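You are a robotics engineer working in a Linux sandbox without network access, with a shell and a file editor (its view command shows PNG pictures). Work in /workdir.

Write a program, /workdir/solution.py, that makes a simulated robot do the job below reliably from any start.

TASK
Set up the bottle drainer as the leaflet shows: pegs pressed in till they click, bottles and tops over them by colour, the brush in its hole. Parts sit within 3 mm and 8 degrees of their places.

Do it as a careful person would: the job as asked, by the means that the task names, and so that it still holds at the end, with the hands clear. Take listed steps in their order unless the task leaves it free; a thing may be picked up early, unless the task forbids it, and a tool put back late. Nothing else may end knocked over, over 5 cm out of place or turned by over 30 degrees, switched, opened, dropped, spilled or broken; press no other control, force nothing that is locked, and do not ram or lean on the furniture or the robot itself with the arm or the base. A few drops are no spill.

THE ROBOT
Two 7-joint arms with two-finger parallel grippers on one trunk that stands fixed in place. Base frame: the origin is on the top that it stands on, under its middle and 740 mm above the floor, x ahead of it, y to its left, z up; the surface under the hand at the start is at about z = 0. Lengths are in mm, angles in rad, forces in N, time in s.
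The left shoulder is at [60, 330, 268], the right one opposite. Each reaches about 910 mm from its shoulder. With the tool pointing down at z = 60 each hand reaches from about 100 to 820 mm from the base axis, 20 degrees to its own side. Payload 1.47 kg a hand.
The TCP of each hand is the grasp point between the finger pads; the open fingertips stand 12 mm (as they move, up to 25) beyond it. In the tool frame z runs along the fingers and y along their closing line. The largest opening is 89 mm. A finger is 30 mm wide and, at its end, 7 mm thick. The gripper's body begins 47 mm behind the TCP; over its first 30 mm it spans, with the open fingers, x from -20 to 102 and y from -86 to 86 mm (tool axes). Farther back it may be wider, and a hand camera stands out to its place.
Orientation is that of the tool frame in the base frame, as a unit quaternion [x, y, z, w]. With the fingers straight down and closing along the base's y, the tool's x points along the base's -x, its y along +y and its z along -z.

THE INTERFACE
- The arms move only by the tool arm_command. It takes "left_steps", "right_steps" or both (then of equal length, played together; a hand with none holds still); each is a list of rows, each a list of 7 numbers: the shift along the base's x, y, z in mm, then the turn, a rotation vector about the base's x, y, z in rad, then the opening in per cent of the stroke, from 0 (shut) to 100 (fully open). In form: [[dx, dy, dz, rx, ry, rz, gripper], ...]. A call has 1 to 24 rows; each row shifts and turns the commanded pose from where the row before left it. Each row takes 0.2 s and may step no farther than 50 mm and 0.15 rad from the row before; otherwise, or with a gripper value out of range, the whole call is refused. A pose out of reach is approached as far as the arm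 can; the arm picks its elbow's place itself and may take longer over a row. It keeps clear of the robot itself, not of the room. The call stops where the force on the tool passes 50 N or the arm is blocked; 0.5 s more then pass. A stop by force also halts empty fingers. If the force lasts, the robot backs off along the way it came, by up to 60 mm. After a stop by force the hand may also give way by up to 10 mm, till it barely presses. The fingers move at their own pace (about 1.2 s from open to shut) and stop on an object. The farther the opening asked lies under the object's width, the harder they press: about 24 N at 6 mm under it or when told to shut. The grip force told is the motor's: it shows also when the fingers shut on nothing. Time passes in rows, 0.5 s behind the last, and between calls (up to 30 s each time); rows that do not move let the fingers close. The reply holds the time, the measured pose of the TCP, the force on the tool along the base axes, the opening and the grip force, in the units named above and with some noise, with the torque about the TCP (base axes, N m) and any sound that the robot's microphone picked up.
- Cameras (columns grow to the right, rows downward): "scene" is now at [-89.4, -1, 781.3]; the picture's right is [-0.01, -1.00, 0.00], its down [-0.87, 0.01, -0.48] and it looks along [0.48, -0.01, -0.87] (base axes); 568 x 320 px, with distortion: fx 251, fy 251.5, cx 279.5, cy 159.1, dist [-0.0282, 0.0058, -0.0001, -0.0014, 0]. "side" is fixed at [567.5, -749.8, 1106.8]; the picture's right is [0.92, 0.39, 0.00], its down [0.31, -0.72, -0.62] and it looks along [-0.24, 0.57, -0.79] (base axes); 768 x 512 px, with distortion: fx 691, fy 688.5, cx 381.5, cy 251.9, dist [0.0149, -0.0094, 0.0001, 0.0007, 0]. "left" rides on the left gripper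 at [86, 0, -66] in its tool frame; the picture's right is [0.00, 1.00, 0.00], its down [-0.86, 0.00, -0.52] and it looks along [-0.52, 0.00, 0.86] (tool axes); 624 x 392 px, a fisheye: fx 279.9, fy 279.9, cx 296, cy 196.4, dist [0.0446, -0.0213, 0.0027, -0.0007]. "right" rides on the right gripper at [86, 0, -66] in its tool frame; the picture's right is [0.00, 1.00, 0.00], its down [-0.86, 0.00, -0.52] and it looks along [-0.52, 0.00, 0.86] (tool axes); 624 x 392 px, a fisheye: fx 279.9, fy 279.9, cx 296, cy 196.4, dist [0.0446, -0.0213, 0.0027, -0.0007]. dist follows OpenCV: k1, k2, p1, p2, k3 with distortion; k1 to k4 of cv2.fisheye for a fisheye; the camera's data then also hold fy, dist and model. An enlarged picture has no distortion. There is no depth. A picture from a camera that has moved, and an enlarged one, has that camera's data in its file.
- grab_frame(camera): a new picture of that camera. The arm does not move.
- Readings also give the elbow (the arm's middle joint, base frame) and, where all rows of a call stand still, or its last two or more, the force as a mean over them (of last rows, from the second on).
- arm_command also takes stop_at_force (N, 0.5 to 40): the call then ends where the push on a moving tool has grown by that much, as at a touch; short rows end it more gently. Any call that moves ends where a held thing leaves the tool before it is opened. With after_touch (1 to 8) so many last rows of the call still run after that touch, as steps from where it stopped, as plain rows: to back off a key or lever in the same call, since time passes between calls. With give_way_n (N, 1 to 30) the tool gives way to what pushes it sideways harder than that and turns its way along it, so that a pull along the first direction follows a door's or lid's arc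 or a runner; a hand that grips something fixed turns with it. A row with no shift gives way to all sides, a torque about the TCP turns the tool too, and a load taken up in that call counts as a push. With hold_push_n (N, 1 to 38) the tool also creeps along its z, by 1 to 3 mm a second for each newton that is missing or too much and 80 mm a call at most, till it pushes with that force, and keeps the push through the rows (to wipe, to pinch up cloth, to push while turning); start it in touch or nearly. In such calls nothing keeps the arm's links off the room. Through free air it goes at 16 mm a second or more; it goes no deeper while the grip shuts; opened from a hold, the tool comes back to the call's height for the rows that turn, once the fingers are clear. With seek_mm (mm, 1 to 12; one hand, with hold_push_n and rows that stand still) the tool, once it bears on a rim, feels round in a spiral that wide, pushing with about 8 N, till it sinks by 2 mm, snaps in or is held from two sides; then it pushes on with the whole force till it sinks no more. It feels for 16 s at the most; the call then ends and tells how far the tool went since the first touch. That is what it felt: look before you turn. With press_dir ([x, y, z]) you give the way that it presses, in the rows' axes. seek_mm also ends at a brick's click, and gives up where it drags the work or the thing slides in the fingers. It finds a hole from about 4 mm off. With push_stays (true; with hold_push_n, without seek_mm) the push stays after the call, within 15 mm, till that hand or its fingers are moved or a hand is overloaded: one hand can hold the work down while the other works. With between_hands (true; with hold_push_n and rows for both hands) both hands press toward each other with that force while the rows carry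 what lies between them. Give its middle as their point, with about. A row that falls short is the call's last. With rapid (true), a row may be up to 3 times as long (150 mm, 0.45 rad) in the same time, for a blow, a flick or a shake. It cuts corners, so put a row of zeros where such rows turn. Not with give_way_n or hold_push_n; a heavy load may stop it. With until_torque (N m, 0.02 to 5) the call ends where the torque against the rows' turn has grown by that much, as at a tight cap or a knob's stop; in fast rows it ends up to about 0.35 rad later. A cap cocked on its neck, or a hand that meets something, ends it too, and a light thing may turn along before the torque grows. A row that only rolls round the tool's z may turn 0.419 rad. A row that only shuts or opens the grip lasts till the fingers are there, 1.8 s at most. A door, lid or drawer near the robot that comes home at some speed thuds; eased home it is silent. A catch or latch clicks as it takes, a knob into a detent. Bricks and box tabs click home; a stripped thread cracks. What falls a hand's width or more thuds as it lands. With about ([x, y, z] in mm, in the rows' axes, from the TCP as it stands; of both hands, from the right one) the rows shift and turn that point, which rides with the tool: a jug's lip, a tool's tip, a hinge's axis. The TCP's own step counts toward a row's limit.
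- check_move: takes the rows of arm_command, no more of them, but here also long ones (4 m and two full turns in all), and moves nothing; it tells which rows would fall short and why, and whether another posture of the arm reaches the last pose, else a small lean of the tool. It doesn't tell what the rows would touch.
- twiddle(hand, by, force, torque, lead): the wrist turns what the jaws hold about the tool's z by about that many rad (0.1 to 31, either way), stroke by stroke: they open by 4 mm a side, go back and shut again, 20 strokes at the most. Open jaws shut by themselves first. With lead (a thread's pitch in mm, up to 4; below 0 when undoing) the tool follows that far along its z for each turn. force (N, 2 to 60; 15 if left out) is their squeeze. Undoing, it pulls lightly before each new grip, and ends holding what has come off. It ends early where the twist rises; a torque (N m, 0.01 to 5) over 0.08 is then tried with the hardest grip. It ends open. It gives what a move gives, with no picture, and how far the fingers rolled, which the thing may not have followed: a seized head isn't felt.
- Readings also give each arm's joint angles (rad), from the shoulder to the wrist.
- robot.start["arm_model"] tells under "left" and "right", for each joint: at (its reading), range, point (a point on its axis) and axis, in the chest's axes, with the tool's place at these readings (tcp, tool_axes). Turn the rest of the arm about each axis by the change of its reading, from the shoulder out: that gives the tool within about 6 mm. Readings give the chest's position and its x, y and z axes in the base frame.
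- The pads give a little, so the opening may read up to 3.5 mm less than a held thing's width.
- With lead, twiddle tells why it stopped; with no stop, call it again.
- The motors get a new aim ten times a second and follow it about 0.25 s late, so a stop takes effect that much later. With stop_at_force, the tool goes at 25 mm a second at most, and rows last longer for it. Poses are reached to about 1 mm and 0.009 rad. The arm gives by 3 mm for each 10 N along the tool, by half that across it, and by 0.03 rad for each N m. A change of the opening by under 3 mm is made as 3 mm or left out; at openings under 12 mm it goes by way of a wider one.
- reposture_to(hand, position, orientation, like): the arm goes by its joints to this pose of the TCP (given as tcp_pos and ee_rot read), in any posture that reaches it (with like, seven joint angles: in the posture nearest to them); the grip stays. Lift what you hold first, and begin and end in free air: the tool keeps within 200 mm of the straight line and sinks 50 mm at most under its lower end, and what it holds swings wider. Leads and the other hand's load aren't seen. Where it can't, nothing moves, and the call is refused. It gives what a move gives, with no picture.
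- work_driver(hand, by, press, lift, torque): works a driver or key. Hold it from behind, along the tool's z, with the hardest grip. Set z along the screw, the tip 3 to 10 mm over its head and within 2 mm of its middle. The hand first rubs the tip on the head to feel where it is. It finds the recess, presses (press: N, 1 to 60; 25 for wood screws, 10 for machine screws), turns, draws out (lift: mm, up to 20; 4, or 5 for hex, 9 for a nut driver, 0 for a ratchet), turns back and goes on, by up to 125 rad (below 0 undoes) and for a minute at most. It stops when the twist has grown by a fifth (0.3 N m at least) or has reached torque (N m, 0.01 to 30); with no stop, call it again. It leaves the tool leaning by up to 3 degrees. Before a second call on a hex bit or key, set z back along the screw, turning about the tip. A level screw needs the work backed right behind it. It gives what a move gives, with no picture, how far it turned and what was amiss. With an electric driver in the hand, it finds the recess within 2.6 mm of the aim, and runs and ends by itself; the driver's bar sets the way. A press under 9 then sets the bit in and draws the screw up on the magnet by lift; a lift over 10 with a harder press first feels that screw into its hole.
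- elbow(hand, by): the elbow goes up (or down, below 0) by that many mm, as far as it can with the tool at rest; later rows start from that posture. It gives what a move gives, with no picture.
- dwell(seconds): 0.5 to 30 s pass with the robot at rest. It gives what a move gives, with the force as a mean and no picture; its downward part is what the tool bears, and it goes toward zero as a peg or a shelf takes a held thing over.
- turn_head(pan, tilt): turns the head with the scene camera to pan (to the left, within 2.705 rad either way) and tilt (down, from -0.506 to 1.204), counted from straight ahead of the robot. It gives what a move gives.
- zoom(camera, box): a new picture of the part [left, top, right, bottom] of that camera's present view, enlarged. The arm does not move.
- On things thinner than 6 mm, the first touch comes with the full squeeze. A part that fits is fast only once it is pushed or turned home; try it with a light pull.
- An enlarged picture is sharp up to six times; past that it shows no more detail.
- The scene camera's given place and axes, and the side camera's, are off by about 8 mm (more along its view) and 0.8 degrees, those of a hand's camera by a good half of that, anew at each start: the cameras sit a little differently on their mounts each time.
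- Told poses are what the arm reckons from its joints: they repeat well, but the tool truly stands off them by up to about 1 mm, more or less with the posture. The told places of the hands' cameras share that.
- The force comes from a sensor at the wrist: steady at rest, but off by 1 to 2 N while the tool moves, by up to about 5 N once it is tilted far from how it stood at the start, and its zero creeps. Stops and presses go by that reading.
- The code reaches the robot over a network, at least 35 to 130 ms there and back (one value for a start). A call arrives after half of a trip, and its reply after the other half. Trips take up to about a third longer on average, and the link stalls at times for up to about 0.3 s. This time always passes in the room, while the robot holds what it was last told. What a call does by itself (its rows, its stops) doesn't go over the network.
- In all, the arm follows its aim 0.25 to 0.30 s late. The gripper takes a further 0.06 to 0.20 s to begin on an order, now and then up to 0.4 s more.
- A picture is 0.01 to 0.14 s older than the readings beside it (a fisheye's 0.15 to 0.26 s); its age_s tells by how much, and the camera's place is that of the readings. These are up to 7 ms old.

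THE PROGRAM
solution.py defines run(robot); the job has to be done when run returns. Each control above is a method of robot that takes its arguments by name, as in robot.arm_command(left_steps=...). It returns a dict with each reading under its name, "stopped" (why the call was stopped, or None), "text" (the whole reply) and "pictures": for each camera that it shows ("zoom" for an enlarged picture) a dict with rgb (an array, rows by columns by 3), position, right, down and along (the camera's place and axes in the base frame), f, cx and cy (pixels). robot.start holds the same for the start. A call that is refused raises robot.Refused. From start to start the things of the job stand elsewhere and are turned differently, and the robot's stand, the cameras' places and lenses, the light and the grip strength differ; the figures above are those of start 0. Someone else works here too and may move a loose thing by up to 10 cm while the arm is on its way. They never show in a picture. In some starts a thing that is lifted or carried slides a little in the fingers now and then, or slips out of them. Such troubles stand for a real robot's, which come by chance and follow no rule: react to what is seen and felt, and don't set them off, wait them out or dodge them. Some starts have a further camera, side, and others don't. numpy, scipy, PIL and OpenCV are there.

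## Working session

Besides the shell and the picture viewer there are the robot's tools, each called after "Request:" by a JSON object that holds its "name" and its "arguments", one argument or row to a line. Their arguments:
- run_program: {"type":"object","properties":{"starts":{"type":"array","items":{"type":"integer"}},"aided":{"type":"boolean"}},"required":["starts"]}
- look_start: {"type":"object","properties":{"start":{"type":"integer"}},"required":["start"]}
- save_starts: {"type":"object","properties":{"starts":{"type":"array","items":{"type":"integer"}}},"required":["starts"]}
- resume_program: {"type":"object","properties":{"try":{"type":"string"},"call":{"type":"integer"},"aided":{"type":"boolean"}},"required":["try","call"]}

Start 0 reads:
time: 0.0
left_tcp_pos: [439.5, 145.2, 268.4]
left_ee_rot: [0.0, 1.0, 0.0, 0.0]
left_force: [0.0, 0.0, 0.0]
left_moment: [0.0, 0.0, 0.0]
left_width: 88.9
left_grip_force: 0.1
left_joint angles: [0.696, -0.187, -0.225, 2.119, -0.044, 1.206, -2.651]
left_elbow: [64.1, 342.1, 565.1]
right_tcp_pos: [343.3, -189.1, 348.7]
right_ee_rot: [0.0, 1.0, 0.0, 0.0]
right_force: [0.0, 0.0, 0.0]
right_moment: [0.0, 0.0, 0.0]
right_width: 88.9
right_grip_force: 0.1
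right_joint angles: [1.063, -0.616, -0.419, 2.189, -0.237, 1.529, -2.417]
right_elbow: [15.1, -454.2, 535.0]
chest position: [0.0, -0.1, 267.9]
chest axes: [[1.0, 0.0, 0.0], [0.0, 1.0, 0.0], [0.0, 0.0, 1.0]]
head pan, tilt: [-0.014, 1.065]
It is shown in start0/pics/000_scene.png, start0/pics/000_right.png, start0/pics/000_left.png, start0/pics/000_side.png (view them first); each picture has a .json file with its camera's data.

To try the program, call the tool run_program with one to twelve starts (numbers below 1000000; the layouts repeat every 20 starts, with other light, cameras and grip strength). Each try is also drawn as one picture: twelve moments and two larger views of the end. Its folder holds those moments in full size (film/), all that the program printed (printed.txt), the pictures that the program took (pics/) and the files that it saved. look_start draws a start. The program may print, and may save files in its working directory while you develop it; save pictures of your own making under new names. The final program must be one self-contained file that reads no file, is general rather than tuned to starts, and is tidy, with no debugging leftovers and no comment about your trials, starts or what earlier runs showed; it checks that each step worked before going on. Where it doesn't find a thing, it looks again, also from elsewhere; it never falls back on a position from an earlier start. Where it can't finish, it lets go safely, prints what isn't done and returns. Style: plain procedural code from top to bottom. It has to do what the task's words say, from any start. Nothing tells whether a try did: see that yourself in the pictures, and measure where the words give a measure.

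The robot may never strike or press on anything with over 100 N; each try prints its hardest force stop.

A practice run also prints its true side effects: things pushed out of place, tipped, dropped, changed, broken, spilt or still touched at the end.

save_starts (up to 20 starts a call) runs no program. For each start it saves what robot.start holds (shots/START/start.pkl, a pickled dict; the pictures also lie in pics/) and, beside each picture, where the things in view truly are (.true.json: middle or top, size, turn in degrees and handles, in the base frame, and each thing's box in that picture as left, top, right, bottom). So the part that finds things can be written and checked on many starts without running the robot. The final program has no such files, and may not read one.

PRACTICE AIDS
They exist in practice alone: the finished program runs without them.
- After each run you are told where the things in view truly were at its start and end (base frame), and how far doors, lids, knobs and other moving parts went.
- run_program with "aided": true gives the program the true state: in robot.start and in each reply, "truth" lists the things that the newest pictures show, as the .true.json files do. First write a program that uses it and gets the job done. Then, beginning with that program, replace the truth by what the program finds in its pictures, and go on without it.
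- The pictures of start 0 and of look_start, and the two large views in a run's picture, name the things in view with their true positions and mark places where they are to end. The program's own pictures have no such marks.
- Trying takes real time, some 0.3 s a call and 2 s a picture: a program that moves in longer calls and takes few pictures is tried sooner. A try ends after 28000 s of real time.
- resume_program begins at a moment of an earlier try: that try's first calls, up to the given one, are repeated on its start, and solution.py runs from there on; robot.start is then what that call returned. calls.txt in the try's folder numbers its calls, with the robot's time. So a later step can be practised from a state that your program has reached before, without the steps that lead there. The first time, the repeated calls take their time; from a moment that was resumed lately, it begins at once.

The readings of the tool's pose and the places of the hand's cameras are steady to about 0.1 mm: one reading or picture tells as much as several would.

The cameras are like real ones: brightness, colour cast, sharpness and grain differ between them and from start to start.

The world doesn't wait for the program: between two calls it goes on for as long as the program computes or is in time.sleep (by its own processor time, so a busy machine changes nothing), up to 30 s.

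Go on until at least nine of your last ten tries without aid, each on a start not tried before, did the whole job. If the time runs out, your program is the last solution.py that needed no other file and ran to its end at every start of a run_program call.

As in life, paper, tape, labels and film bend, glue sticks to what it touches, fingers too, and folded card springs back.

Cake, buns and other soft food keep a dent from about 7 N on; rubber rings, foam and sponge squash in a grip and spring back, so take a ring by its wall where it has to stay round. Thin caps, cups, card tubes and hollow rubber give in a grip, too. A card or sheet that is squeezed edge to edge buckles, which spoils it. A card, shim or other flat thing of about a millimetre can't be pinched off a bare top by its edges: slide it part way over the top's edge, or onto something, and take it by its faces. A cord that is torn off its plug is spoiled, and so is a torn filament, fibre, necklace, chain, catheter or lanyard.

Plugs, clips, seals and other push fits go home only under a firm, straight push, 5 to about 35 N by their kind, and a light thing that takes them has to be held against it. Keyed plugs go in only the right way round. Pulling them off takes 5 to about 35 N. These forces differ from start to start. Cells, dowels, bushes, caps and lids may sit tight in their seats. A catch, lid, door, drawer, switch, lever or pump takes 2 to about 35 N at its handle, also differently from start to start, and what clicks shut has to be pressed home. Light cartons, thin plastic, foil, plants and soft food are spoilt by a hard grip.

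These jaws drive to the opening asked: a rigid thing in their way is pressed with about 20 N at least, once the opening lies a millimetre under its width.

```bash
cd /workdir; ls -laR . | head -60; cat start0/pics/*.json; nproc; free -g; python3 -V
```

```text
.:
total 16
drwxr-xr-x  4 agent agent 4096 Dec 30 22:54 .
drwxr-xr-x 22 root  root  4096 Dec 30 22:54 ..
drwxr-xr-x  2 agent agent 4096 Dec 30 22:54 pics
drwxr-xr-x  3 agent agent 4096 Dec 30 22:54 start0

./pics:
total 8
drwxr-xr-x 2 agent agent 4096 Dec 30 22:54 .
drwxr-xr-x 4 agent agent 4096 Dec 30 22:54 ..

./start0:
total 12
drwxr-xr-x 3 agent agent 4096 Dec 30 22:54 .
drwxr-xr-x 4 agent agent 4096 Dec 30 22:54 ..
drwxr-xr-x 2 agent agent 4096 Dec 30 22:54 pics

./start0/pics:
total 1472
drwxr-xr-x 2 agent agent   4096 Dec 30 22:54 .
drwxr-xr-x 3 agent agent   4096 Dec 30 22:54 ..
-rw-r--r-- 1 agent agent    267 Jan  1  1970 000_left.json
-rw-r--r-- 1 agent agent 328392 Jan  1  1970 000_left.png
-rw-r--r-- 1 agent agent    269 Jan  1  1970 000_right.json
-rw-r--r-- 1 agent agent 342943 Jan  1  1970 000_right.png
-rw-r--r-- 1 agent agent    274 Jan  1  1970 000_scene.json
-rw-r--r-- 1 agent agent 302831 Jan  1  1970 000_scene.png
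-rw-r--r-- 1 agent agent    274 Jan  1  1970 000_side.json
-rw-r--r-- 1 agent agent 501163 Jan  1  1970 000_side.png
{"position": [352.7, 143.9, 335.4], "right": [-0.0008, 1.0, -0.0004], "down": [0.8561, 0.0008, 0.5169], "along": [0.5169, 0.0, -0.8561], "f": 279.9, "cx": 296.0, "cy": 196.4, "fy": 279.9, "dist": [0.0446, -0.0213, 0.0027, -0.0007], "model": "fisheye", "age_s": 0.215}{"position": [256.5, -188.9, 414.4], "right": [0.0006, 1.0, 0.0001], "down": [0.856, -0.0005, 0.5169], "along": [0.5169, -0.0003, -0.856], "f": 279.9, "cx": 296.0, "cy": 196.4, "fy": 279.9, "dist": [0.0446, -0.0213, 0.0027, -0.0007], "model": "fisheye", "age_s": 0.221}{"position": [-89.4, -1.0, 781.3], "right": [-0.0145, -0.9999, 0.0], "down": [-0.8745, 0.0127, -0.4849], "along": [0.4849, -0.007, -0.8746], "f": 251.0, "cx": 279.5, "cy": 159.1, "fy": 251.5, "dist": [-0.0282, 0.0058, -0.0001, -0.0014, 0], "model": "radial", "age_s": 0.026}{"position": [567.5, -749.8, 1106.8], "right": [0.9211, 0.3893, 0.0], "down": [0.3062, -0.7244, -0.6176], "along": [-0.2404, 0.5689, -0.7865], "f": 691.0, "cx": 381.5, "cy": 251.9, "fy": 688.5, "dist": [0.0149, -0.0094, 0.0001, 0.0007, 0], "model": "radial", "age_s": 0.094}2
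               total        used        free      shared  buff/cache   available
Mem:               3           0           3           0           0           3
Swap:              0           0           0
Python 3.13.15
```

View /workdir/start0/pics/000_scene.png

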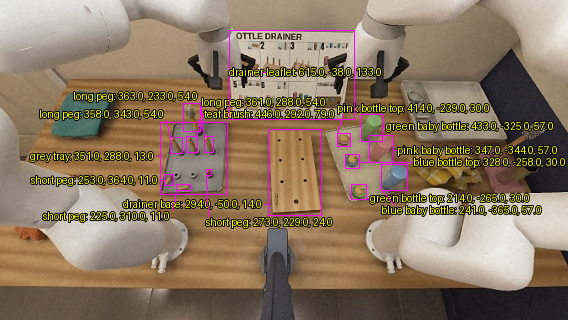

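View /workdir/start0/pics/000_side.png

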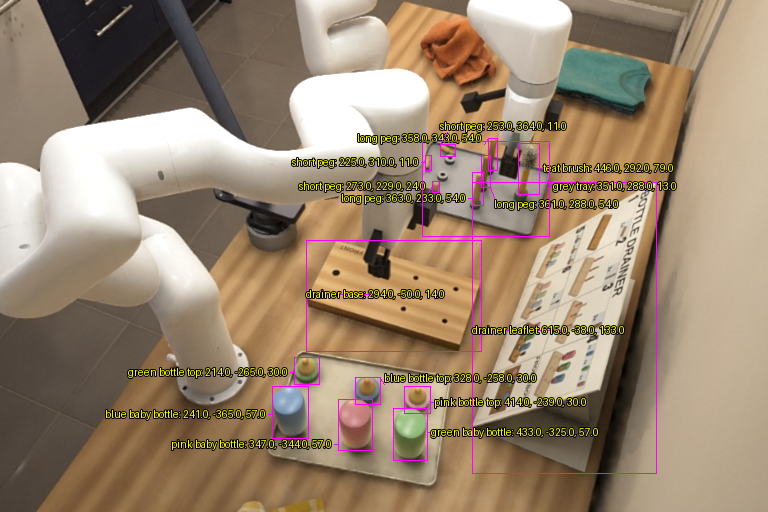

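View /workdir/start0/pics/000_left.png

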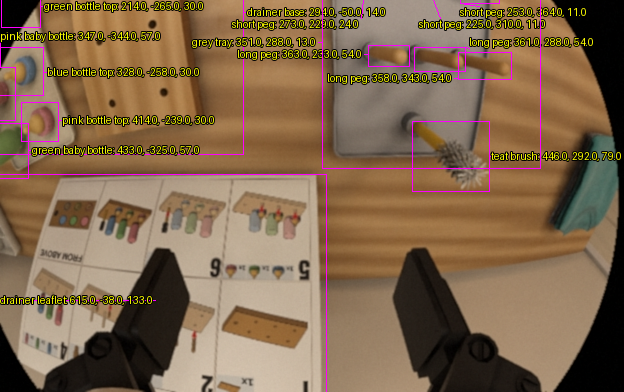

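View /workdir/start0/pics/000_right.png

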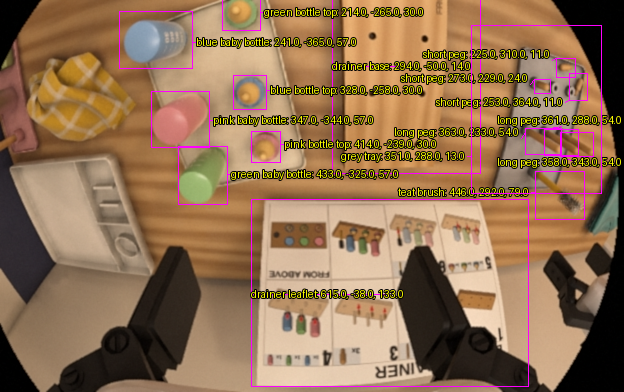

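Request:
{"name": "save_starts", "arguments": {
  "starts": [0,1,2,3,4,5,6,7,8,9,10,11,12,13,14,15,16,17,18,19]
}}

```text
shots/0: start.pkl, pics/000_scene.true.json, pics/000_right.true.json, pics/000_left.true.json, pics/000_side.true.json
shots/1: start.pkl, pics/000_scene.true.json, pics/000_right.true.json, pics/000_left.true.json, pics/000_side.true.json
shots/2: start.pkl, pics/000_scene.true.json, pics/000_right.true.json, pics/000_left.true.json, pics/000_side.true.json
shots/3: start.pkl, pics/000_scene.true.json, pics/000_right.true.json, pics/000_left.true.json, pics/000_side.true.json
shots/4: start.pkl, pics/000_scene.true.json, pics/000_right.true.json, pics/000_left.true.json, pics/000_side.true.json
shots/5: start.pkl, pics/000_scene.true.json, pics/000_right.true.json, pics/000_left.true.json, pics/000_side.true.json
shots/6: start.pkl, pics/000_scene.true.json, pics/000_right.true.json, pics/000_left.true.json, pics/000_side.true.json
shots/7: start.pkl, pics/000_scene.true.json, pics/000_right.true.json, pics/000_left.true.json, pics/000_side.true.json
shots/8: start.pkl, pics/000_scene.true.json, pics/000_right.true.json, pics/000_left.true.json, pics/000_side.true.json
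shots/9: start.pkl, pics/000_scene.true.json, pics/000_right.true.json, pics/000_left.true.json, pics/000_side.true.json
shots/10: start.pkl, pics/000_scene.true.json, pics/000_right.true.json, pics/000_left.true.json, pics/000_side.true.json
shots/11: start.pkl, pics/000_scene.true.json, pics/000_right.true.json, pics/000_left.true.json, pics/000_side.true.json
shots/12: start.pkl, pics/000_scene.true.json, pics/000_right.true.json, pics/000_left.true.json, pics/000_side.true.json
shots/13: start.pkl, pics/000_scene.true.json, pics/000_right.true.json, pics/000_left.true.json, pics/000_side.true.json
shots/14: start.pkl, pics/000_scene.true.json, pics/000_right.true.json, pics/000_left.true.json, pics/000_side.true.json
shots/15: start.pkl, pics/000_scene.true.json, pics/000_right.true.json, pics/000_left.true.json, pics/000_side.true.json
shots/16: start.pkl, pics/000_scene.true.json, pics/000_right.true.json, pics/000_left.true.json, pics/000_side.true.json
shots/17: start.pkl, pics/000_scene.true.json, pics/000_right.true.json, pics/000_left.true.json, pics/000_side.true.json
shots/18: start.pkl, pics/000_scene.true.json, pics/000_right.true.json, pics/000_left.true.json, pics/000_side.true.json
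shots/19: start.pkl, pics/000_scene.true.json, pics/000_right.true.json, pics/000_left.true.json, pics/000_side.true.json
```

```bash
cd /workdir; ls -R shots/0; cat shots/0/pics/000_scene.true.json; echo; python3 -c "
import pickle
d=pickle.load(open('shots/0/start.pkl','rb'))
for k,v in d.items():
    if k=='pictures':
        for c,p in v.items(): print(c,{a:(b if a!='rgb' else b.shape) for a,b in p.items()})
    else: print(k,repr(v))
"; pip list 2>/dev/null
```

```text
shots/0:
pics
start.pkl

shots/0/pics:
000_left.json
000_left.png
000_left.true.json
000_right.json
000_right.png
000_right.true.json
000_scene.json
000_scene.png
000_scene.true.json
000_side.json
000_side.png
000_side.true.json
{"time_s": 0.0, "things": [{"name": "drainer base", "centre": [294.0, -50.0, 14.0], "size": [300.0, 150.0, 27.0], "yaw": -176.0, "tilt": 0, "foot_top_z": [0.0, 27.0], "box": [268, 129, 321, 215]}, {"name": "pink baby bottle", "centre": [347.0, -344.0, 57.0], "size": [51.0, 51.0, 106.0], "yaw": -78.0, "tilt": 0, "foot_top_z": [4.0, 110.0], "box": [369, 135, 393, 162]}, {"name": "pink bottle top", "centre": [414.0, -239.0, 30.0], "size": [42.0, 42.0, 51.0], "yaw": -78.0, "tilt": 0, "foot_top_z": [4.0, 55.0], "box": [337, 133, 350, 146]}, {"name": "green baby bottle", "centre": [433.0, -325.0, 57.0], "size": [51.0, 51.0, 106.0], "yaw": -78.0, "tilt": 0, "foot_top_z": [4.0, 110.0], "box": [361, 114, 382, 141]}, {"name": "green bottle top", "centre": [214.0, -265.0, 30.0], "size": [42.0, 42.0, 51.0], "yaw": -129.0, "tilt": 0, "foot_top_z": [4.0, 55.0], "box": [351, 184, 366, 199]}, {"name": "blue baby bottle", "centre": [241.0, -365.0, 57.0], "size": [51.0, 51.0, 106.0], "yaw": 169.0, "tilt": 0, "foot_top_z": [4.0, 110.0], "box": [381, 164, 407, 190]}, {"name": "blue bottle top",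 "centre": [328.0, -258.0, 30.0], "size": [42.0, 42.0, 51.0], "yaw": -78.0, "tilt": 0, "foot_top_z": [4.0, 55.0], "box": [345, 154, 359, 168]}, {"name": "teat brush", "centre": [446.0, 292.0, 79.0], "size": [30.0, 30.0, 150.0], "yaw": -87.0, "tilt": 0, "foot_top_z": [4.0, 154.0], "box": [183, 103, 200, 131]}, {"name": "long peg", "centre": [358.0, 343.0, 54.0], "size": [14.0, 14.0, 99.0], "yaw": -87.0, "tilt": 0, "foot_top_z": [4.0, 103.0], "box": [170, 137, 182, 153]}, {"name": "long peg", "centre": [361.0, 288.0, 54.0], "size": [14.0, 14.0, 99.0], "yaw": -87.0, "tilt": 0, "foot_top_z": [4.0, 103.0], "box": [186, 136, 197, 152]}, {"name": "long peg", "centre": [363.0, 233.0, 54.0], "size": [14.0, 14.0, 99.0], "yaw": -87.0, "tilt": 0, "foot_top_z": [4.0, 103.0], "box": [204, 136, 213, 152]}, {"name": "short peg", "centre": [253.0, 364.0, 11.0], "size": [14.0, 14.0, 40.0], "yaw": -19.0, "tilt": 90, "foot_top_z": [4.0, 18.0], "box": [164, 174, 173, 185]}, {"name": "short peg", "centre": [225.0, 310.0, 11.0], "size": [14.0, 14.0, 40.0], "yaw": 104.0, "tilt": 90, "foot_top_z": [4.0, 18.0], "box": [176, 184, 190, 190]}, {"name": "short peg", "centre": [273.0, 229.0, 24.0], "size": [14.0, 14.0, 40.0], "yaw": -87.0, "tilt": 0, "foot_top_z": [4.0, 44.0], "box": [206, 169, 211, 175]}, {"name": "drainer leaflet", "centre": [615.0, -38.0, 133.0], "size": [420.0, 193.0, 265.0], "yaw": -91.0, "tilt": 0, "foot_top_z": [0.0, 265.0], "box": [229, 30, 354, 119]}, {"name": "grey tray", "centre": [351.0, 288.0, 13.0], "size": [200.0, 280.0, 26.0], "yaw": -87.0, "tilt": 0, "foot_top_z": [0.0, 26.0], "box": [160, 122, 227, 194]}]}
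stopped None
text 'time: 0.0\nleft_tcp_pos: [439.5, 145.2, 268.4]\nleft_ee_rot: [0.0, 1.0, 0.0, 0.0]\nleft_force: [0.0, 0.0, 0.0]\nleft_moment: [0.0, 0.0, 0.0]\nleft_width: 88.9\nleft_grip_force: 0.1\nleft_joint angles: [0.696, -0.187, -0.225, 2.119, -0.044, 1.206, -2.651]\nleft_elbow: [64.1, 342.1, 565.1]\nright_tcp_pos: [343.3, -189.1, 348.7]\nright_ee_rot: [0.0, 1.0, 0.0, 0.0]\nright_force: [0.0, 0.0, 0.0]\nright_moment: [0.0, 0.0, 0.0]\nright_width: 88.9\nright_grip_force: 0.1\nright_joint angles: [1.063, -0.616, -0.419, 2.189, -0.237, 1.529, -2.417]\nright_elbow: [15.1, -454.2, 535.0]\nchest position: [0.0, -0.1, 267.9]\nchest axes: [[1.0, 0.0, 0.0], [0.0, 1.0, 0.0], [0.0, 0.0, 1.0]]\nhead pan, tilt: [-0.014, 1.065]'
time 0.0
left_tcp_pos [439.5, 145.2, 268.4]
left_ee_rot [0.0, 1.0, 0.0, 0.0]
left_force [0.0, 0.0, 0.0]
left_moment [0.0, 0.0, 0.0]
left_width 88.9
left_grip_force 0.1
left_joint angles [0.696, -0.187, -0.225, 2.119, -0.044, 1.206, -2.651]
left_elbow [64.1, 342.1, 565.1]
right_tcp_pos [343.3, -189.1, 348.7]
right_ee_rot [0.0, 1.0, 0.0, 0.0]
right_force [0.0, 0.0, 0.0]
right_moment [0.0, 0.0, 0.0]
right_width 88.9
right_grip_force 0.1
right_joint angles [1.063, -0.616, -0.419, 2.189, -0.237, 1.529, -2.417]
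right_elbow [15.1, -454.2, 535.0]
chest position [0.0, -0.1, 267.9]
chest axes [[1.0, 0.0, 0.0], [0.0, 1.0, 0.0], [0.0, 0.0, 1.0]]
head pan, tilt [-0.014, 1.065]
scene {'position': array([-89.4,  -1. , 781.3]), 'right': array([-0.0145, -0.9999,  0.    ]), 'down': array([-0.8745,  0.0127, -0.4849]), 'along': array([ 0.4849, -0.007 , -0.8746]), 'f': 251.0, 'cx': 279.5, 'cy': 159.1, 'fy': 251.5, 'dist': array([-0.0282,  0.0058, -0.0001, -0.0014,  0.    ]), 'model': 'radial', 'age_s': 0.026, 'rgb': (320, 568, 3)}
right {'position': array([ 256.5, -188.9,  414.4]), 'right': array([6.e-04, 1.e+00, 1.e-04]), 'down': array([ 8.560e-01, -5.000e-04,  5.169e-01]), 'along': array([ 5.169e-01, -3.000e-04, -8.560e-01]), 'f': 279.9, 'cx': 296.0, 'cy': 196.4, 'fy': 279.9, 'dist': array([ 0.0446, -0.0213,  0.0027, -0.0007]), 'model': 'fisheye', 'age_s': 0.221, 'rgb': (392, 624, 3)}
left {'position': array([352.7, 143.9, 335.4]), 'right': array([-8.e-04,  1.e+00, -4.e-04]), 'down': array([8.561e-01, 8.000e-04, 5.169e-01]), 'along': array([ 0.5169,  0.    , -0.8561]), 'f': 279.9, 'cx': 296.0, 'cy': 196.4, 'fy': 279.9, 'dist': array([ 0.0446, -0.0213,  0.0027, -0.0007]), 'model': 'fisheye', 'age_s': 0.215, 'rgb': (392, 624, 3)}
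side {'position': array([ 567.5, -749.8, 1106.8]), 'right': array([0.9211, 0.3893, 0.    ]), 'down': array([ 0.3062, -0.7244, -0.6176]), 'along': array([-0.2404,  0.5689, -0.7865]), 'f': 691.0, 'cx': 381.5, 'cy': 251.9, 'fy': 688.5, 'dist': array([ 0.0149, -0.0094,  0.0001,  0.0007,  0.    ]), 'model': 'radial', 'age_s': 0.094, 'rgb': (512, 768, 3)}
arm_model {'left': {'at': [0.69674, -0.18675, -0.22585, 2.11866, -0.04433, 1.2055, -2.65063], 'range': [[-3.05433, 3.05433], [-2.02458, 2.05949], [-3.05433, 3.05433], [-0.05236, 3.15905], [-3.05433, 3.05433], [-1.65806, 3.10669], [-3.05433, 3.05433]], 'point': [[60.0, 330.0, 0.0], [60.0, 330.0, 0.0], [18.3, 364.9, 287.9], [64.4, 341.7, 297.4], [372.6, 181.0, 247.4], [372.6, 181.0, 247.4], [439.6, 145.2, 150.4]], 'axis': [[0.0, 0.0, -1.0], [0.6417, 0.767, 0.0], [0.1424, -0.1192, -0.9826], [0.4566, 0.8887, -0.0416], [-0.8239, 0.44, 0.3573], [0.471, 0.8821, -0.0002], [0.0001, 0.0001, 1.0]], 'slides': [False, False, False, False, False, False, False], 'tcp': [439.6, 145.2, 0.6], 'tool_axes': [[-1.0, -0.0006, 0.0002], [-0.0006, 1.0, -0.0001], [-0.0001, -0.0001, -1.0]]}, 'right': {'at': [1.06203, -0.61645, -0.41958, 2.18829, -0.23771, 1.52891, -2.4178], 'range': [[-3.05433, 3.05433], [-2.02458, 2.05949], [-3.05433, 3.05433], [-0.05236, 3.15905], [-3.05433, 3.05433], [-1.65806, 3.10669], [-3.05433, 3.05433]], 'point': [[60.0, -330.0, 0.0], [60.0, -330.0, 0.0], [-22.5, -477.9, 239.1], [15.2, -454.2, 266.8], [286.2, -239.3, 327.7], [286.2, -239.3, 327.7], [343.2, -189.0, 230.7]], 'axis': [[0.0, 0.0, 1.0], [-0.8734, 0.4871, 0.0], [-0.2816, -0.5049, 0.816], [-0.6357, 0.7351, 0.2355], [0.7491, 0.6612, -0.042], [-0.6618, 0.7497, 0.0002], [-0.0002, 0.0001, -1.0]], 'slides': [False, False, False, False, False, False, False], 'tcp': [343.2,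 -189.0, 80.9], 'tool_axes': [[-1.0, 0.0007, 0.0002], [0.0007, 1.0, 0.0001], [-0.0002, 0.0001, -1.0]]}}
```

```bash
cd /workdir; mkdir -p tmp; python3 -c "
import pickle,cv2,numpy as np
ims=[]
for s in range(20):
    d=pickle.load(open(f'shots/{s}/start.pkl','rb'))
    im=d['pictures']['scene']['rgb'].copy()
    print(s,im.shape,list(d['pictures']),d['left_tcp_pos'],d['right_tcp_pos'],d['pictures']['scene']['position'])
    im=cv2.resize(im,(568,320))
    cv2.putText(im,str(s),(5,25),0,0.8,(255,0,0),2)
    ims.append(im)
for j in range(2):
    sub=ims[j*10:j*10+10]+[ims[0]*0]*2
    M=np.vstack([np.hstack(sub[i*3:i*3+3]) for i in range(4)])
    cv2.imwrite(f'tmp/m{j}.png',M[...,::-1])
"
```

```text
0 (320, 568, 3) ['scene', 'right', 'left', 'side'] [439.5, 145.2, 268.4] [343.3, -189.1, 348.7] [-89.4  -1.  781.3]
1 (320, 568, 3) ['scene', 'right', 'left', 'side'] [418.2, 196.8, 250.8] [377.3, -106.5, 353.0] [-88.3   3.1 782.4]
2 (320, 568, 3) ['scene', 'right', 'left', 'side'] [374.9, 271.0, 333.8] [375.9, -109.5, 342.7] [-91.   -2.6 771.8]
3 (320, 568, 3) ['scene', 'right', 'left', 'side'] [426.9, 299.6, 246.0] [460.4, -49.5, 269.4] [-92.4  17.7 770.9]
4 (320, 568, 3) ['scene', 'right', 'left', 'side'] [418.4, 198.6, 307.1] [372.2, -122.0, 351.1] [-91.7  -8.3 779.6]
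5 (320, 568, 3) ['scene', 'right', 'left', 'side'] [379.3, 447.9, 338.2] [458.3, 63.8, 260.6] [-97.4  15.7 775.9]
6 (320, 568, 3) ['scene', 'right', 'left', 'side'] [444.7, 125.9, 284.1] [386.7, -254.1, 303.3] [-9.020e+01 -6.000e-01  7.805e+02]
7 (320, 568, 3) ['scene', 'right', 'left', 'side'] [373.5, 342.2, 316.5] [385.1, -72.1, 310.8] [-93.3  16.8 779.7]
8 (320, 568, 3) ['scene', 'right', 'left', 'side'] [379.6, 264.1, 354.6] [388.5, -46.1, 301.6] [-89.6  -0.9 781.1]
9 (320, 568, 3) ['scene', 'right', 'left', 'side'] [446.8, 278.7, 289.6] [446.7, -122.4, 253.8] [-94.1   6.  777.4]
10 (320, 568, 3) ['scene', 'right', 'left', 'side'] [387.6, 435.0, 315.6] [512.2, -0.6, 277.3] [-92.4   6.8 778.9]
11 (320, 568, 3) ['scene', 'right', 'left', 'side'] [430.6, 376.6, 273.4] [463.0, 5.8, 266.4] [-90.5  15.8 781.9]
12 (320, 568, 3) ['scene', 'right', 'left', 'side'] [442.0, 136.0, 256.1] [411.4, -211.8, 284.7] [-91.9 -13.2 780.2]
13 (320, 568, 3) ['scene', 'right', 'left', 'side'] [462.9, -0.6, 267.4] [186.1, -709.9, 290.0] [-100.9  -49.3  787.7]
14 (320, 568, 3) ['scene', 'right', 'left', 'side'] [485.6, 338.7, 261.5] [461.9, -31.7, 316.1] [-94.   12.6 778.2]
15 (320, 568, 3) ['scene', 'right', 'left', 'side'] [338.1, 316.2, 355.5] [462.8, 9.2, 295.3] [-95.   15.2 777.8]
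16 (320, 568, 3) ['scene', 'right', 'left', 'side'] [408.1, 218.4, 299.5] [375.0, -112.4, 343.8] [-91.8  -0.  779.2]
17 (320, 568, 3) ['scene', 'right', 'left', 'side'] [370.3, 277.5, 338.9] [383.9, -76.2, 331.8] [-90.8   1.6 780. ]
18 (320, 568, 3) ['scene', 'right', 'left', 'side'] [485.5, 444.3, 264.1] [386.6, -63.1, 295.8] [-90.3   3.9 780.5]
19 (320, 568, 3) ['scene', 'right', 'left', 'side'] [407.6, 289.0, 280.9] [452.9, -95.5, 246.8] [-95.4  -3.9 776.2]
```

View /workdir/tmp/m0.png

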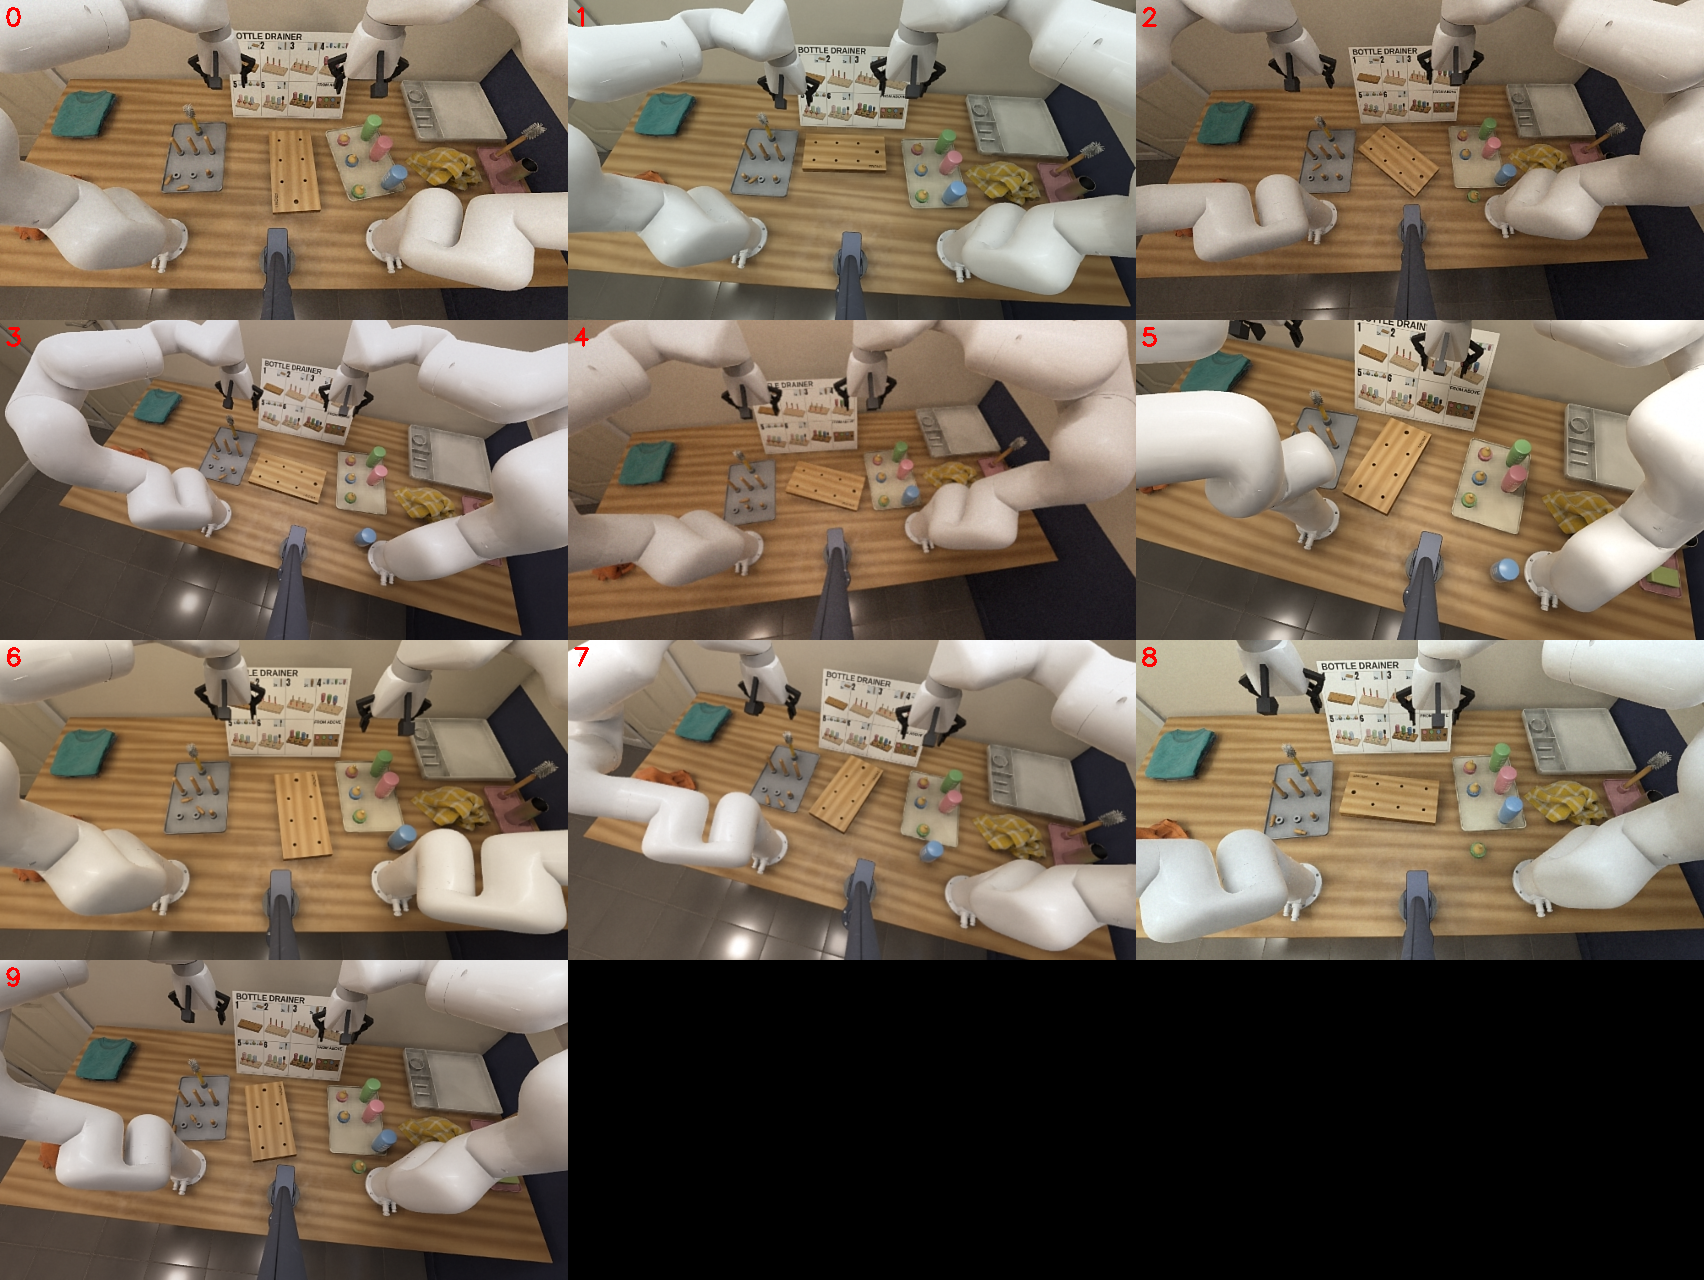

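View /workdir/tmp/m1.png

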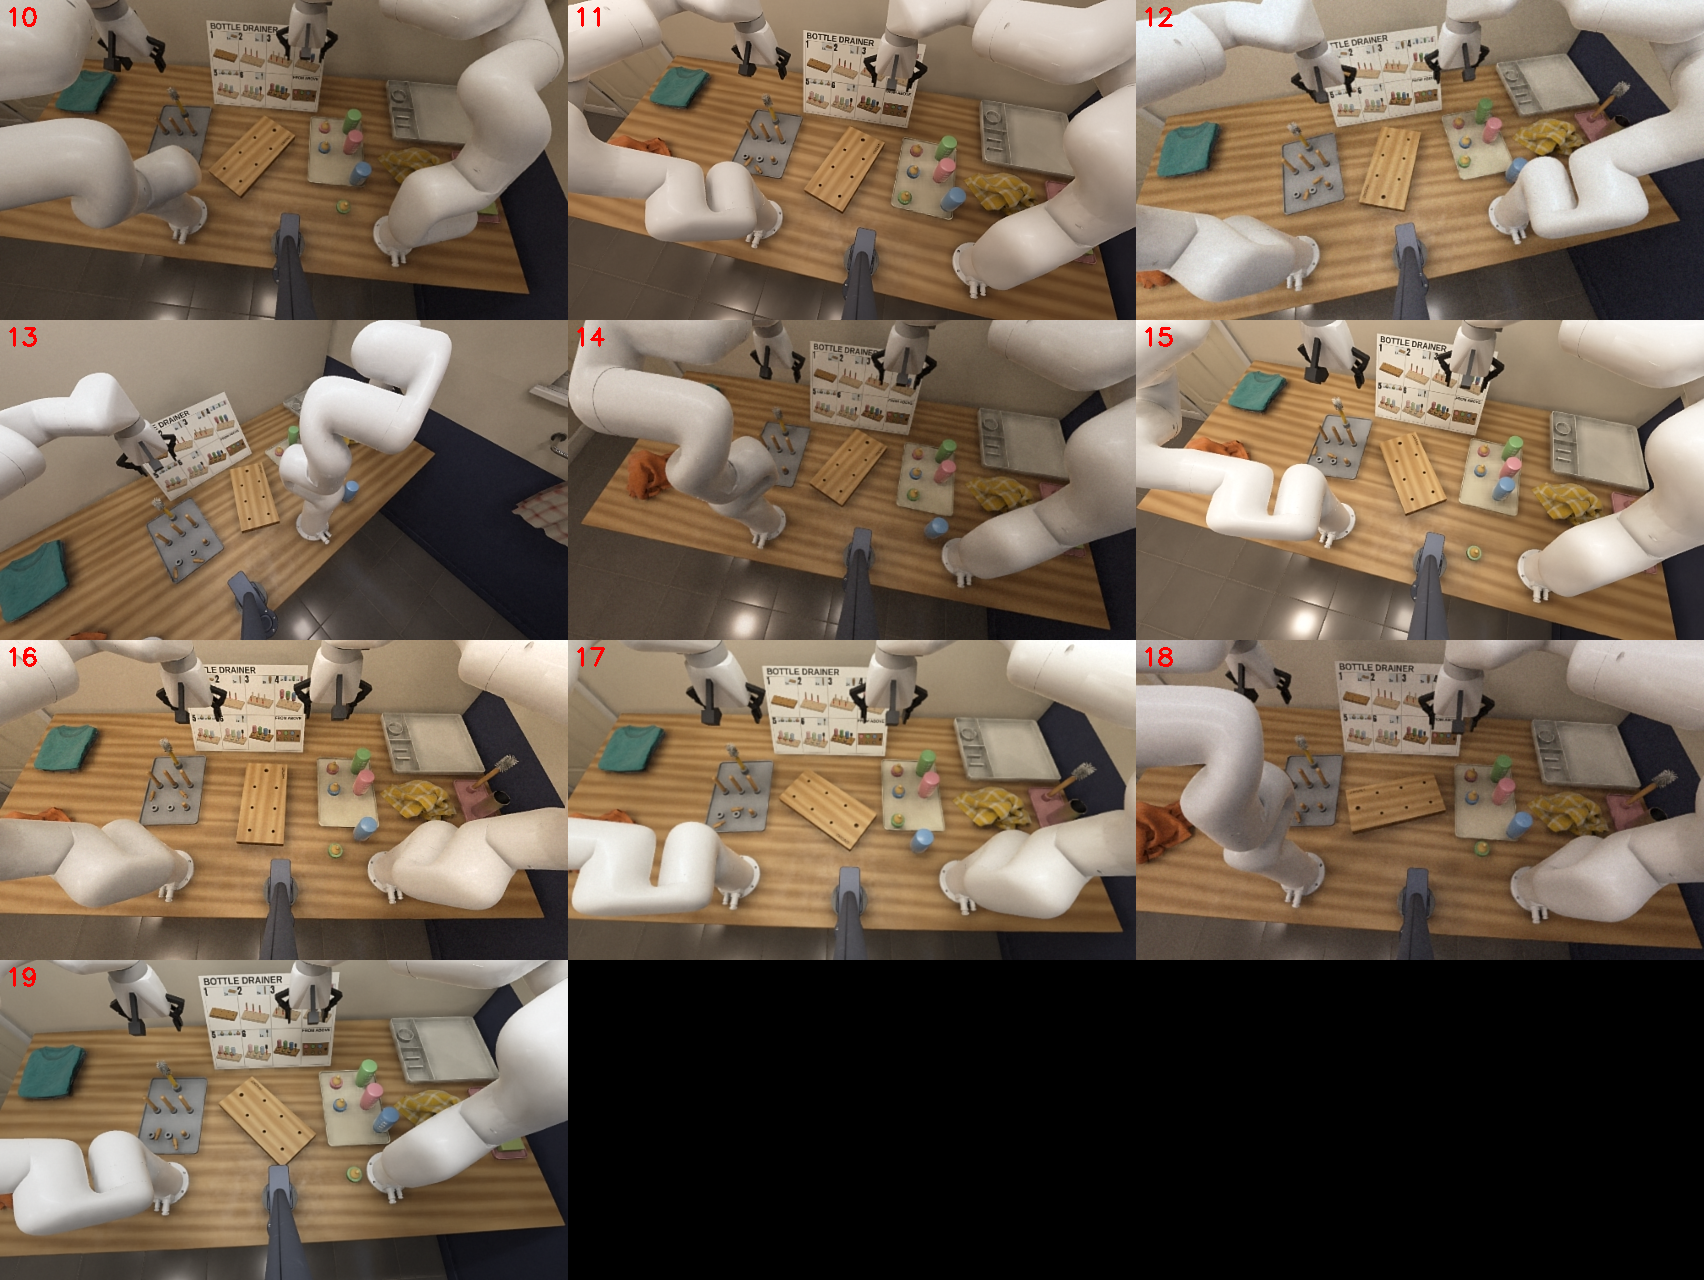

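```bash
cd /workdir; python3 -c "
import json,glob
for s in range(20):
    T={}
    for f in glob.glob(f'shots/{s}/pics/*.true.json'):
        for t in json.load(open(f))['things']:
            T[(t['name'],tuple(t['centre']))]=t
    print('--',s,len(T))
    o=[]
    for k in sorted(T):
        t=T[k]
        n=t['name'].replace(' baby bottle','B').replace(' bottle top','T').replace('drainer ','').replace(' peg','')
        x=f\"{n}{tuple(int(v) for v in t['centre'])}\"
        if n in('base','leaflet','grey tray') or t['tilt']: x+=f\"y{int(t['yaw'])}\"
        if t['tilt']: x+=f\"t{t['tilt']}\"
        o.append(x.replace(' ',''))
    print(' '.join(o))
import collections
S=collections.defaultdict(set)
for f in glob.glob('shots/*/pics/*.true.json'):
    for t in json.load(open(f))['things']:
        S[t['name']].add((tuple(t['size']),tuple(t['foot_top_z'])))
for k in S: print(k,S[k])
"; python3 -c "import scipy,cv2,numpy;print(scipy.__version__,cv2.__version__,numpy.__version__)"
```

```text
-- 0 16
blueB(241,-365,57) blueT(328,-258,30) base(294,-50,14)y-176 leaflet(615,-38,133)y-91 greenB(433,-325,57) greenT(214,-265,30) greytray(351,288,13)y-87 long(358,343,54) long(361,288,54) long(363,233,54) pinkB(347,-344,57) pinkT(414,-239,30) short(225,310,11)y104t90 short(253,364,11)y-19t90 short(273,229,24) teatbrush(446,292,79)
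-- 1 16
blueB(225,-321,57) blueT(330,-239,30) base(385,42,14)y-88 leaflet(609,22,133)y-88 greenB(425,-320,57) greenT(230,-233,30) greytray(340,330,13)y-90 long(350,275,54) long(350,330,54) long(350,385,54) pinkB(337,-326,57) pinkT(418,-232,30) short(257,357,11)y-45t90 short(260,275,24) short(260,385,24) teatbrush(435,330,79)
-- 2 16
blueB(182,-343,57) blueT(293,-223,30) base(278,49,14)y-132 leaflet(559,4,133)y-89 greenB(381,-312,57) greenT(119,-233,26) greytray(290,330,13)y-90 long(300,275,54) long(300,330,54) long(300,385,54) pinkB(293,-311,57) pinkT(381,-224,30) short(210,275,24) short(210,330,24) short(255,370,11)y132t90 teatbrush(385,330,79)
-- 3 16
blueB(101,-231,53) blueT(348,-170,30) base(288,90,14)y-94 leaflet(615,85,133)y-90 greenB(445,-249,57) greenT(261,-179,30) greytray(340,380,13)y-90 long(350,325,54) long(350,380,54) long(350,435,54) pinkB(357,-258,57) pinkT(436,-161,30) short(223,363,11)y-42t90 short(260,325,24) short(307,431,11)y-110t90 teatbrush(435,380,79)
-- 4 16
blueB(175,-296,57) blueT(290,-216,30) base(279,21,14)y-112 leaflet(560,72,133)y-92 greenB(378,-304,57) greenT(184,-206,30) greytray(292,333,13)y-87 long(300,389,54) long(302,334,54) long(305,279,54) pinkB(290,-304,57) pinkT(378,-216,30) short(212,330,24) short(215,275,24) short(249,354,11)y102t90 teatbrush(387,338,79)
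-- 5 16
blueB(32,-196,53) blueT(297,-106,30) base(278,177,14)y-13 leaflet(562,147,133)y-89 greenB(379,-200,57) greenT(219,-87,30) greytray(288,420,13)y-87 long(295,476,54) long(298,421,54) long(301,366,54) pinkB(291,-194,57) pinkT(385,-112,30) short(171,482,11)y169t90 short(208,416,24) short(211,361,24) teatbrush(383,425,79)
-- 6 16
blueB(177,-359,53) blueT(355,-259,30) creamtray(356,-303,6) base(280,-67,14)y6 leaflet(615,-15,133)y-90 greenB(444,-346,57) greenT(267,-260,30) long(356,336,54) long(359,281,54) long(361,226,54) pinkB(356,-347,57) pinkT(443,-258,30) short(271,223,24) short(289,267,11)y45t90 short(328,319,11)y-72t90 teatbrush(444,285,79)
-- 7 16
blueB(157,-194,53) blueT(353,-157,30) creamtray(352,-201,6) base(331,120,14)y-17 greenB(439,-247,57) greenT(245,-176,30) greytray(343,379,13)y-92 long(351,323,54) long(353,378,54) long(354,433,54) pinkB(351,-245,57) pinkT(441,-159,30) short(225,349,11)y52t90 short(225,405,11)y28t90 short(261,326,24) teatbrush(438,376,79)
-- 8 16
blueB(254,-274,57) blueT(355,-189,30) creamtray(356,-233,6) base(330,81,14)y82 leaflet(615,85,133)y-90 greenB(446,-274,57) greenT(153,-179,26) long(348,434,54) long(351,379,54) long(355,324,54) pinkB(358,-277,57) pinkT(443,-186,30) short(219,356,11)y-103t90 short(257,449,11)y177t90 short(266,318,24) teatbrush(436,385,79)
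-- 9 16
blueB(195,-315,57) blueT(299,-199,30) creamtray(301,-243,6) base(262,77,14)y15 leaflet(560,24,133)y-90 greenB(391,-283,57) greenT(116,-246,26) long(297,395,54) long(305,340,54) long(312,286,54) pinkB(303,-286,57) pinkT(387,-195,30) short(186,412,11)y-171t90 short(223,274,24) short(238,354,11)y-135t90 teatbrush(389,352,79)
-- 10 16
blueB(235,-214,57) blueT(352,-107,30) base(300,149,14)y-33 leaflet(615,135,133)y-90 greenB(441,-194,57) greenT(136,-173,26) greytray(354,443,13)y-87 long(362,499,54) long(364,444,54) long(367,389,54) pinkB(353,-195,57) pinkT(440,-106,30) short(244,520,11)y-22t90 short(256,415,11)y-45t90 short(277,384,24) teatbrush(449,448,79)
-- 11 16
blueB(225,-243,57) blueT(325,-125,30) base(296,108,14)y-18 leaflet(607,125,133)y-89 greenB(409,-216,57) greenT(223,-105,30) greytray(343,423,13)y-89 long(351,478,54) long(353,423,54) long(354,368,54) pinkB(321,-213,57) pinkT(412,-128,30) short(222,410,11)y-34t90 short(245,457,11)y-25t90 short(264,366,24) teatbrush(438,425,79)
-- 12 16
blueB(181,-386,53) blueT(345,-269,30) creamtray(345,-313,6) base(302,8,14)y158 leaflet(615,-15,133)y-90 greenB(433,-357,57) greenT(269,-244,30) long(351,347,54) long(356,292,54) long(361,238,54) pinkB(345,-357,57) pinkT(433,-269,30) short(256,306,11)y-18t90 short(271,230,24) short(303,268,11)y-56t90 teatbrush(441,300,79)
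-- 13 16
1.16.1 4.12.0 2.3.5Traceback (most recent call last):
  File "<string>", line 14, in <module>
    if n in('base','leaflet','grey tray') or t['tilt']: x+=f"y{int(t['yaw'])}"
                                             ~^^^^^^^^
KeyError: 'tilt'
```

```bash
cd /workdir; python3 -c "
import json,glob
for s in range(13,20):
    T={}
    for f in glob.glob(f'shots/{s}/pics/*.true.json'):
        for t in json.load(open(f))['things']:
            T[(t['name'],tuple(t.get('centre',[0])))]=t
    print('--',s,len(T))
    o=[]
    for k in sorted(T):
        t=T[k]
        if 'tilt' not in t: print(t); continue
        n=t['name'].replace(' baby bottle','B').replace(' bottle top','T').replace('drainer ','').replace(' peg','')
        x=f\"{n}{tuple(int(v) for v in t['centre'])}\"
        if n in('base','leaflet','grey tray') or t['tilt']: x+=f\"y{int(t['yaw'])}\"
        if t['tilt']: x+=f\"t{t['tilt']}\"
        o.append(x.replace(' ',''))
    print(' '.join(o))
import collections
S=collections.defaultdict(set)
for f in glob.glob('shots/*/pics/*.true.json'):
    for t in json.load(open(f))['things']:
        S[t['name']].add((tuple(t['size']),tuple(t.get('foot_top_z',[]))))
for k in S: print(k,S[k])
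"
cat > solution.py <<'E'
import numpy as np, pickle
def run(robot):
    print(robot.start.get('truth'))
    print([a for a in dir(robot) if not a.startswith('_')])
    r=robot.arm_command(left_steps=[[-20,30,10,0,0,0,100]]*6,right_steps=[[-10,-30,0,0,0,0,100]]*6)
    print(r['text'],list(r['pictures']),list(r))
    r=robot.zoom(camera='scene',box=[225,25,360,125])
    print(r['text'],{k:(v if k!='rgb' else v.shape) for k,v in r['pictures']['zoom'].items()})
    r=robot.zoom(camera='scene',box=[285,70,355,120])
    r=robot.zoom(camera='scene',box=[230,70,300,120])
    r=robot.zoom(camera='scene',box=[285,35,355,85])
    r=robot.zoom(camera='scene',box=[230,35,300,85])
    r=robot.zoom(camera='scene',box=[150,100,250,200])
    r=robot.zoom(camera='scene',box=[250,120,350,220])
    r=robot.zoom(camera='scene',box=[320,105,420,205])
    r=robot.grab_frame(camera='left')
    print(r['text'],list(r))
E
```

```text
-- 13 16
{'name': 'yellow tea towel', 'centre': [288.0, -787.0, 28.0], 'corners': [[232.0, -716.0, 23.0], [256.0, -908.0, 1.0], [382.0, -786.0, 16.0], [334.0, -653.0, 1.0]], 'top_z': 80.0, 'own_corners': [[285.0, -830.0, 1.0], [256.0, -908.0, 1.0], [338.0, -792.0, 1.0], [334.0, -653.0, 1.0]], 'lies_open': 0.19}
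blueB(53,-523,53) blueT(340,-466,30) base(315,-228,14)y-23 leaflet(611,-152,133)y-90 greenB(428,-554,57) greenT(227,-462,30) long(350,25,54) long(350,80,54) long(350,135,54) pinkB(340,-554,57) pinkT(428,-466,30) short(220,78,11)y-131t90 short(235,160,11)y-18t90 short(260,25,24) teatbrush(435,80,79)
-- 14 16
blueB(125,-226,53) blueT(338,-164,30) base(328,88,14)y-26 leaflet(615,85,133)y-90 greenB(422,-255,57) greenT(250,-160,30) greytray(340,380,13)y-90 long(350,325,54) long(350,380,54) long(350,435,54) pinkB(334,-251,57) pinkT(426,-167,30) short(223,370,11)y-34t90 short(260,325,24) short(283,443,11)y-37t90 teatbrush(435,380,79)
-- 15 16
blueB(277,-184,57) blueT(359,-113,30) creamtray(358,-157,6) base(298,134,14)y35 leaflet(615,135,133)y-90 greenB(445,-202,57) greenT(64,-129,26) long(353,490,54) long(358,435,54) long(363,380,54) pinkB(357,-201,57) pinkT(446,-114,30) short(273,372,24) short(291,442,11)y-102t90 short(297,516,11)y7t90 teatbrush(443,443,79)
-- 16 16
blueB(177,-257,53) blueT(345,-187,30) base(294,60,14)y-3 leaflet(613,126,133)y-91 greenB(430,-278,57) greenT(124,-172,26) greytray(349,383,13)y-88 long(357,438,54) long(359,384,54) long(361,329,54) pinkB(342,-275,57) pinkT(433,-190,30) short(271,325,24) short(316,455,11)y178t90 short(322,344,11)y-132t90 teatbrush(444,387,79)
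-- 17 16
blueB(163,-209,53) blueT(357,-165,30) creamtray(357,-209,6) base(293,79,14)y-125 greenB(444,-254,57) greenT(250,-154,30) greytray(339,383,13)y-87 long(345,439,54) long(349,384,54) long(352,329,54) pinkB(356,-253,57) pinkT(445,-166,30) short(223,429,11)y-58t90 short(262,324,24) short(278,382,11)y-79t90 teatbrush(434,389,79)
-- 18 16
blueB(227,-288,57) blueT(340,-166,30) creamtray(340,-210,6) base(309,87,14)y108 greenB(428,-254,57) greenT(167,-189,26) greytray(344,383,13)y-85 long(349,438,54) long(354,384,54) long(359,329,54) pinkB(340,-254,57) pinkT(428,-166,30) short(234,390,11)y-151t90 short(265,375,24) short(270,320,24) teatbrush(439,391,79)
-- 19 16
blueB(206,-333,57) blueT(290,-216,30) base(249,32,14)y42 leaflet(555,2,133)y-90 greenB(378,-304,57) greenT(58,-226,26) greytray(290,341,13)y-92 long(297,286,54) long(300,341,54) long(302,396,54) pinkB(290,-304,57) pinkT(378,-216,30) short(181,319,11)y-163t90 short(207,290,24) short(216,380,11)y168t90 teatbrush(385,337,79)Traceback (most recent call last):
  File "<string>", line 23, in <module>
    S[t['name']].add((tuple(t['size']),tuple(t.get('foot_top_z',[]))))
                            ~^^^^^^^^
KeyError: 'size'
```

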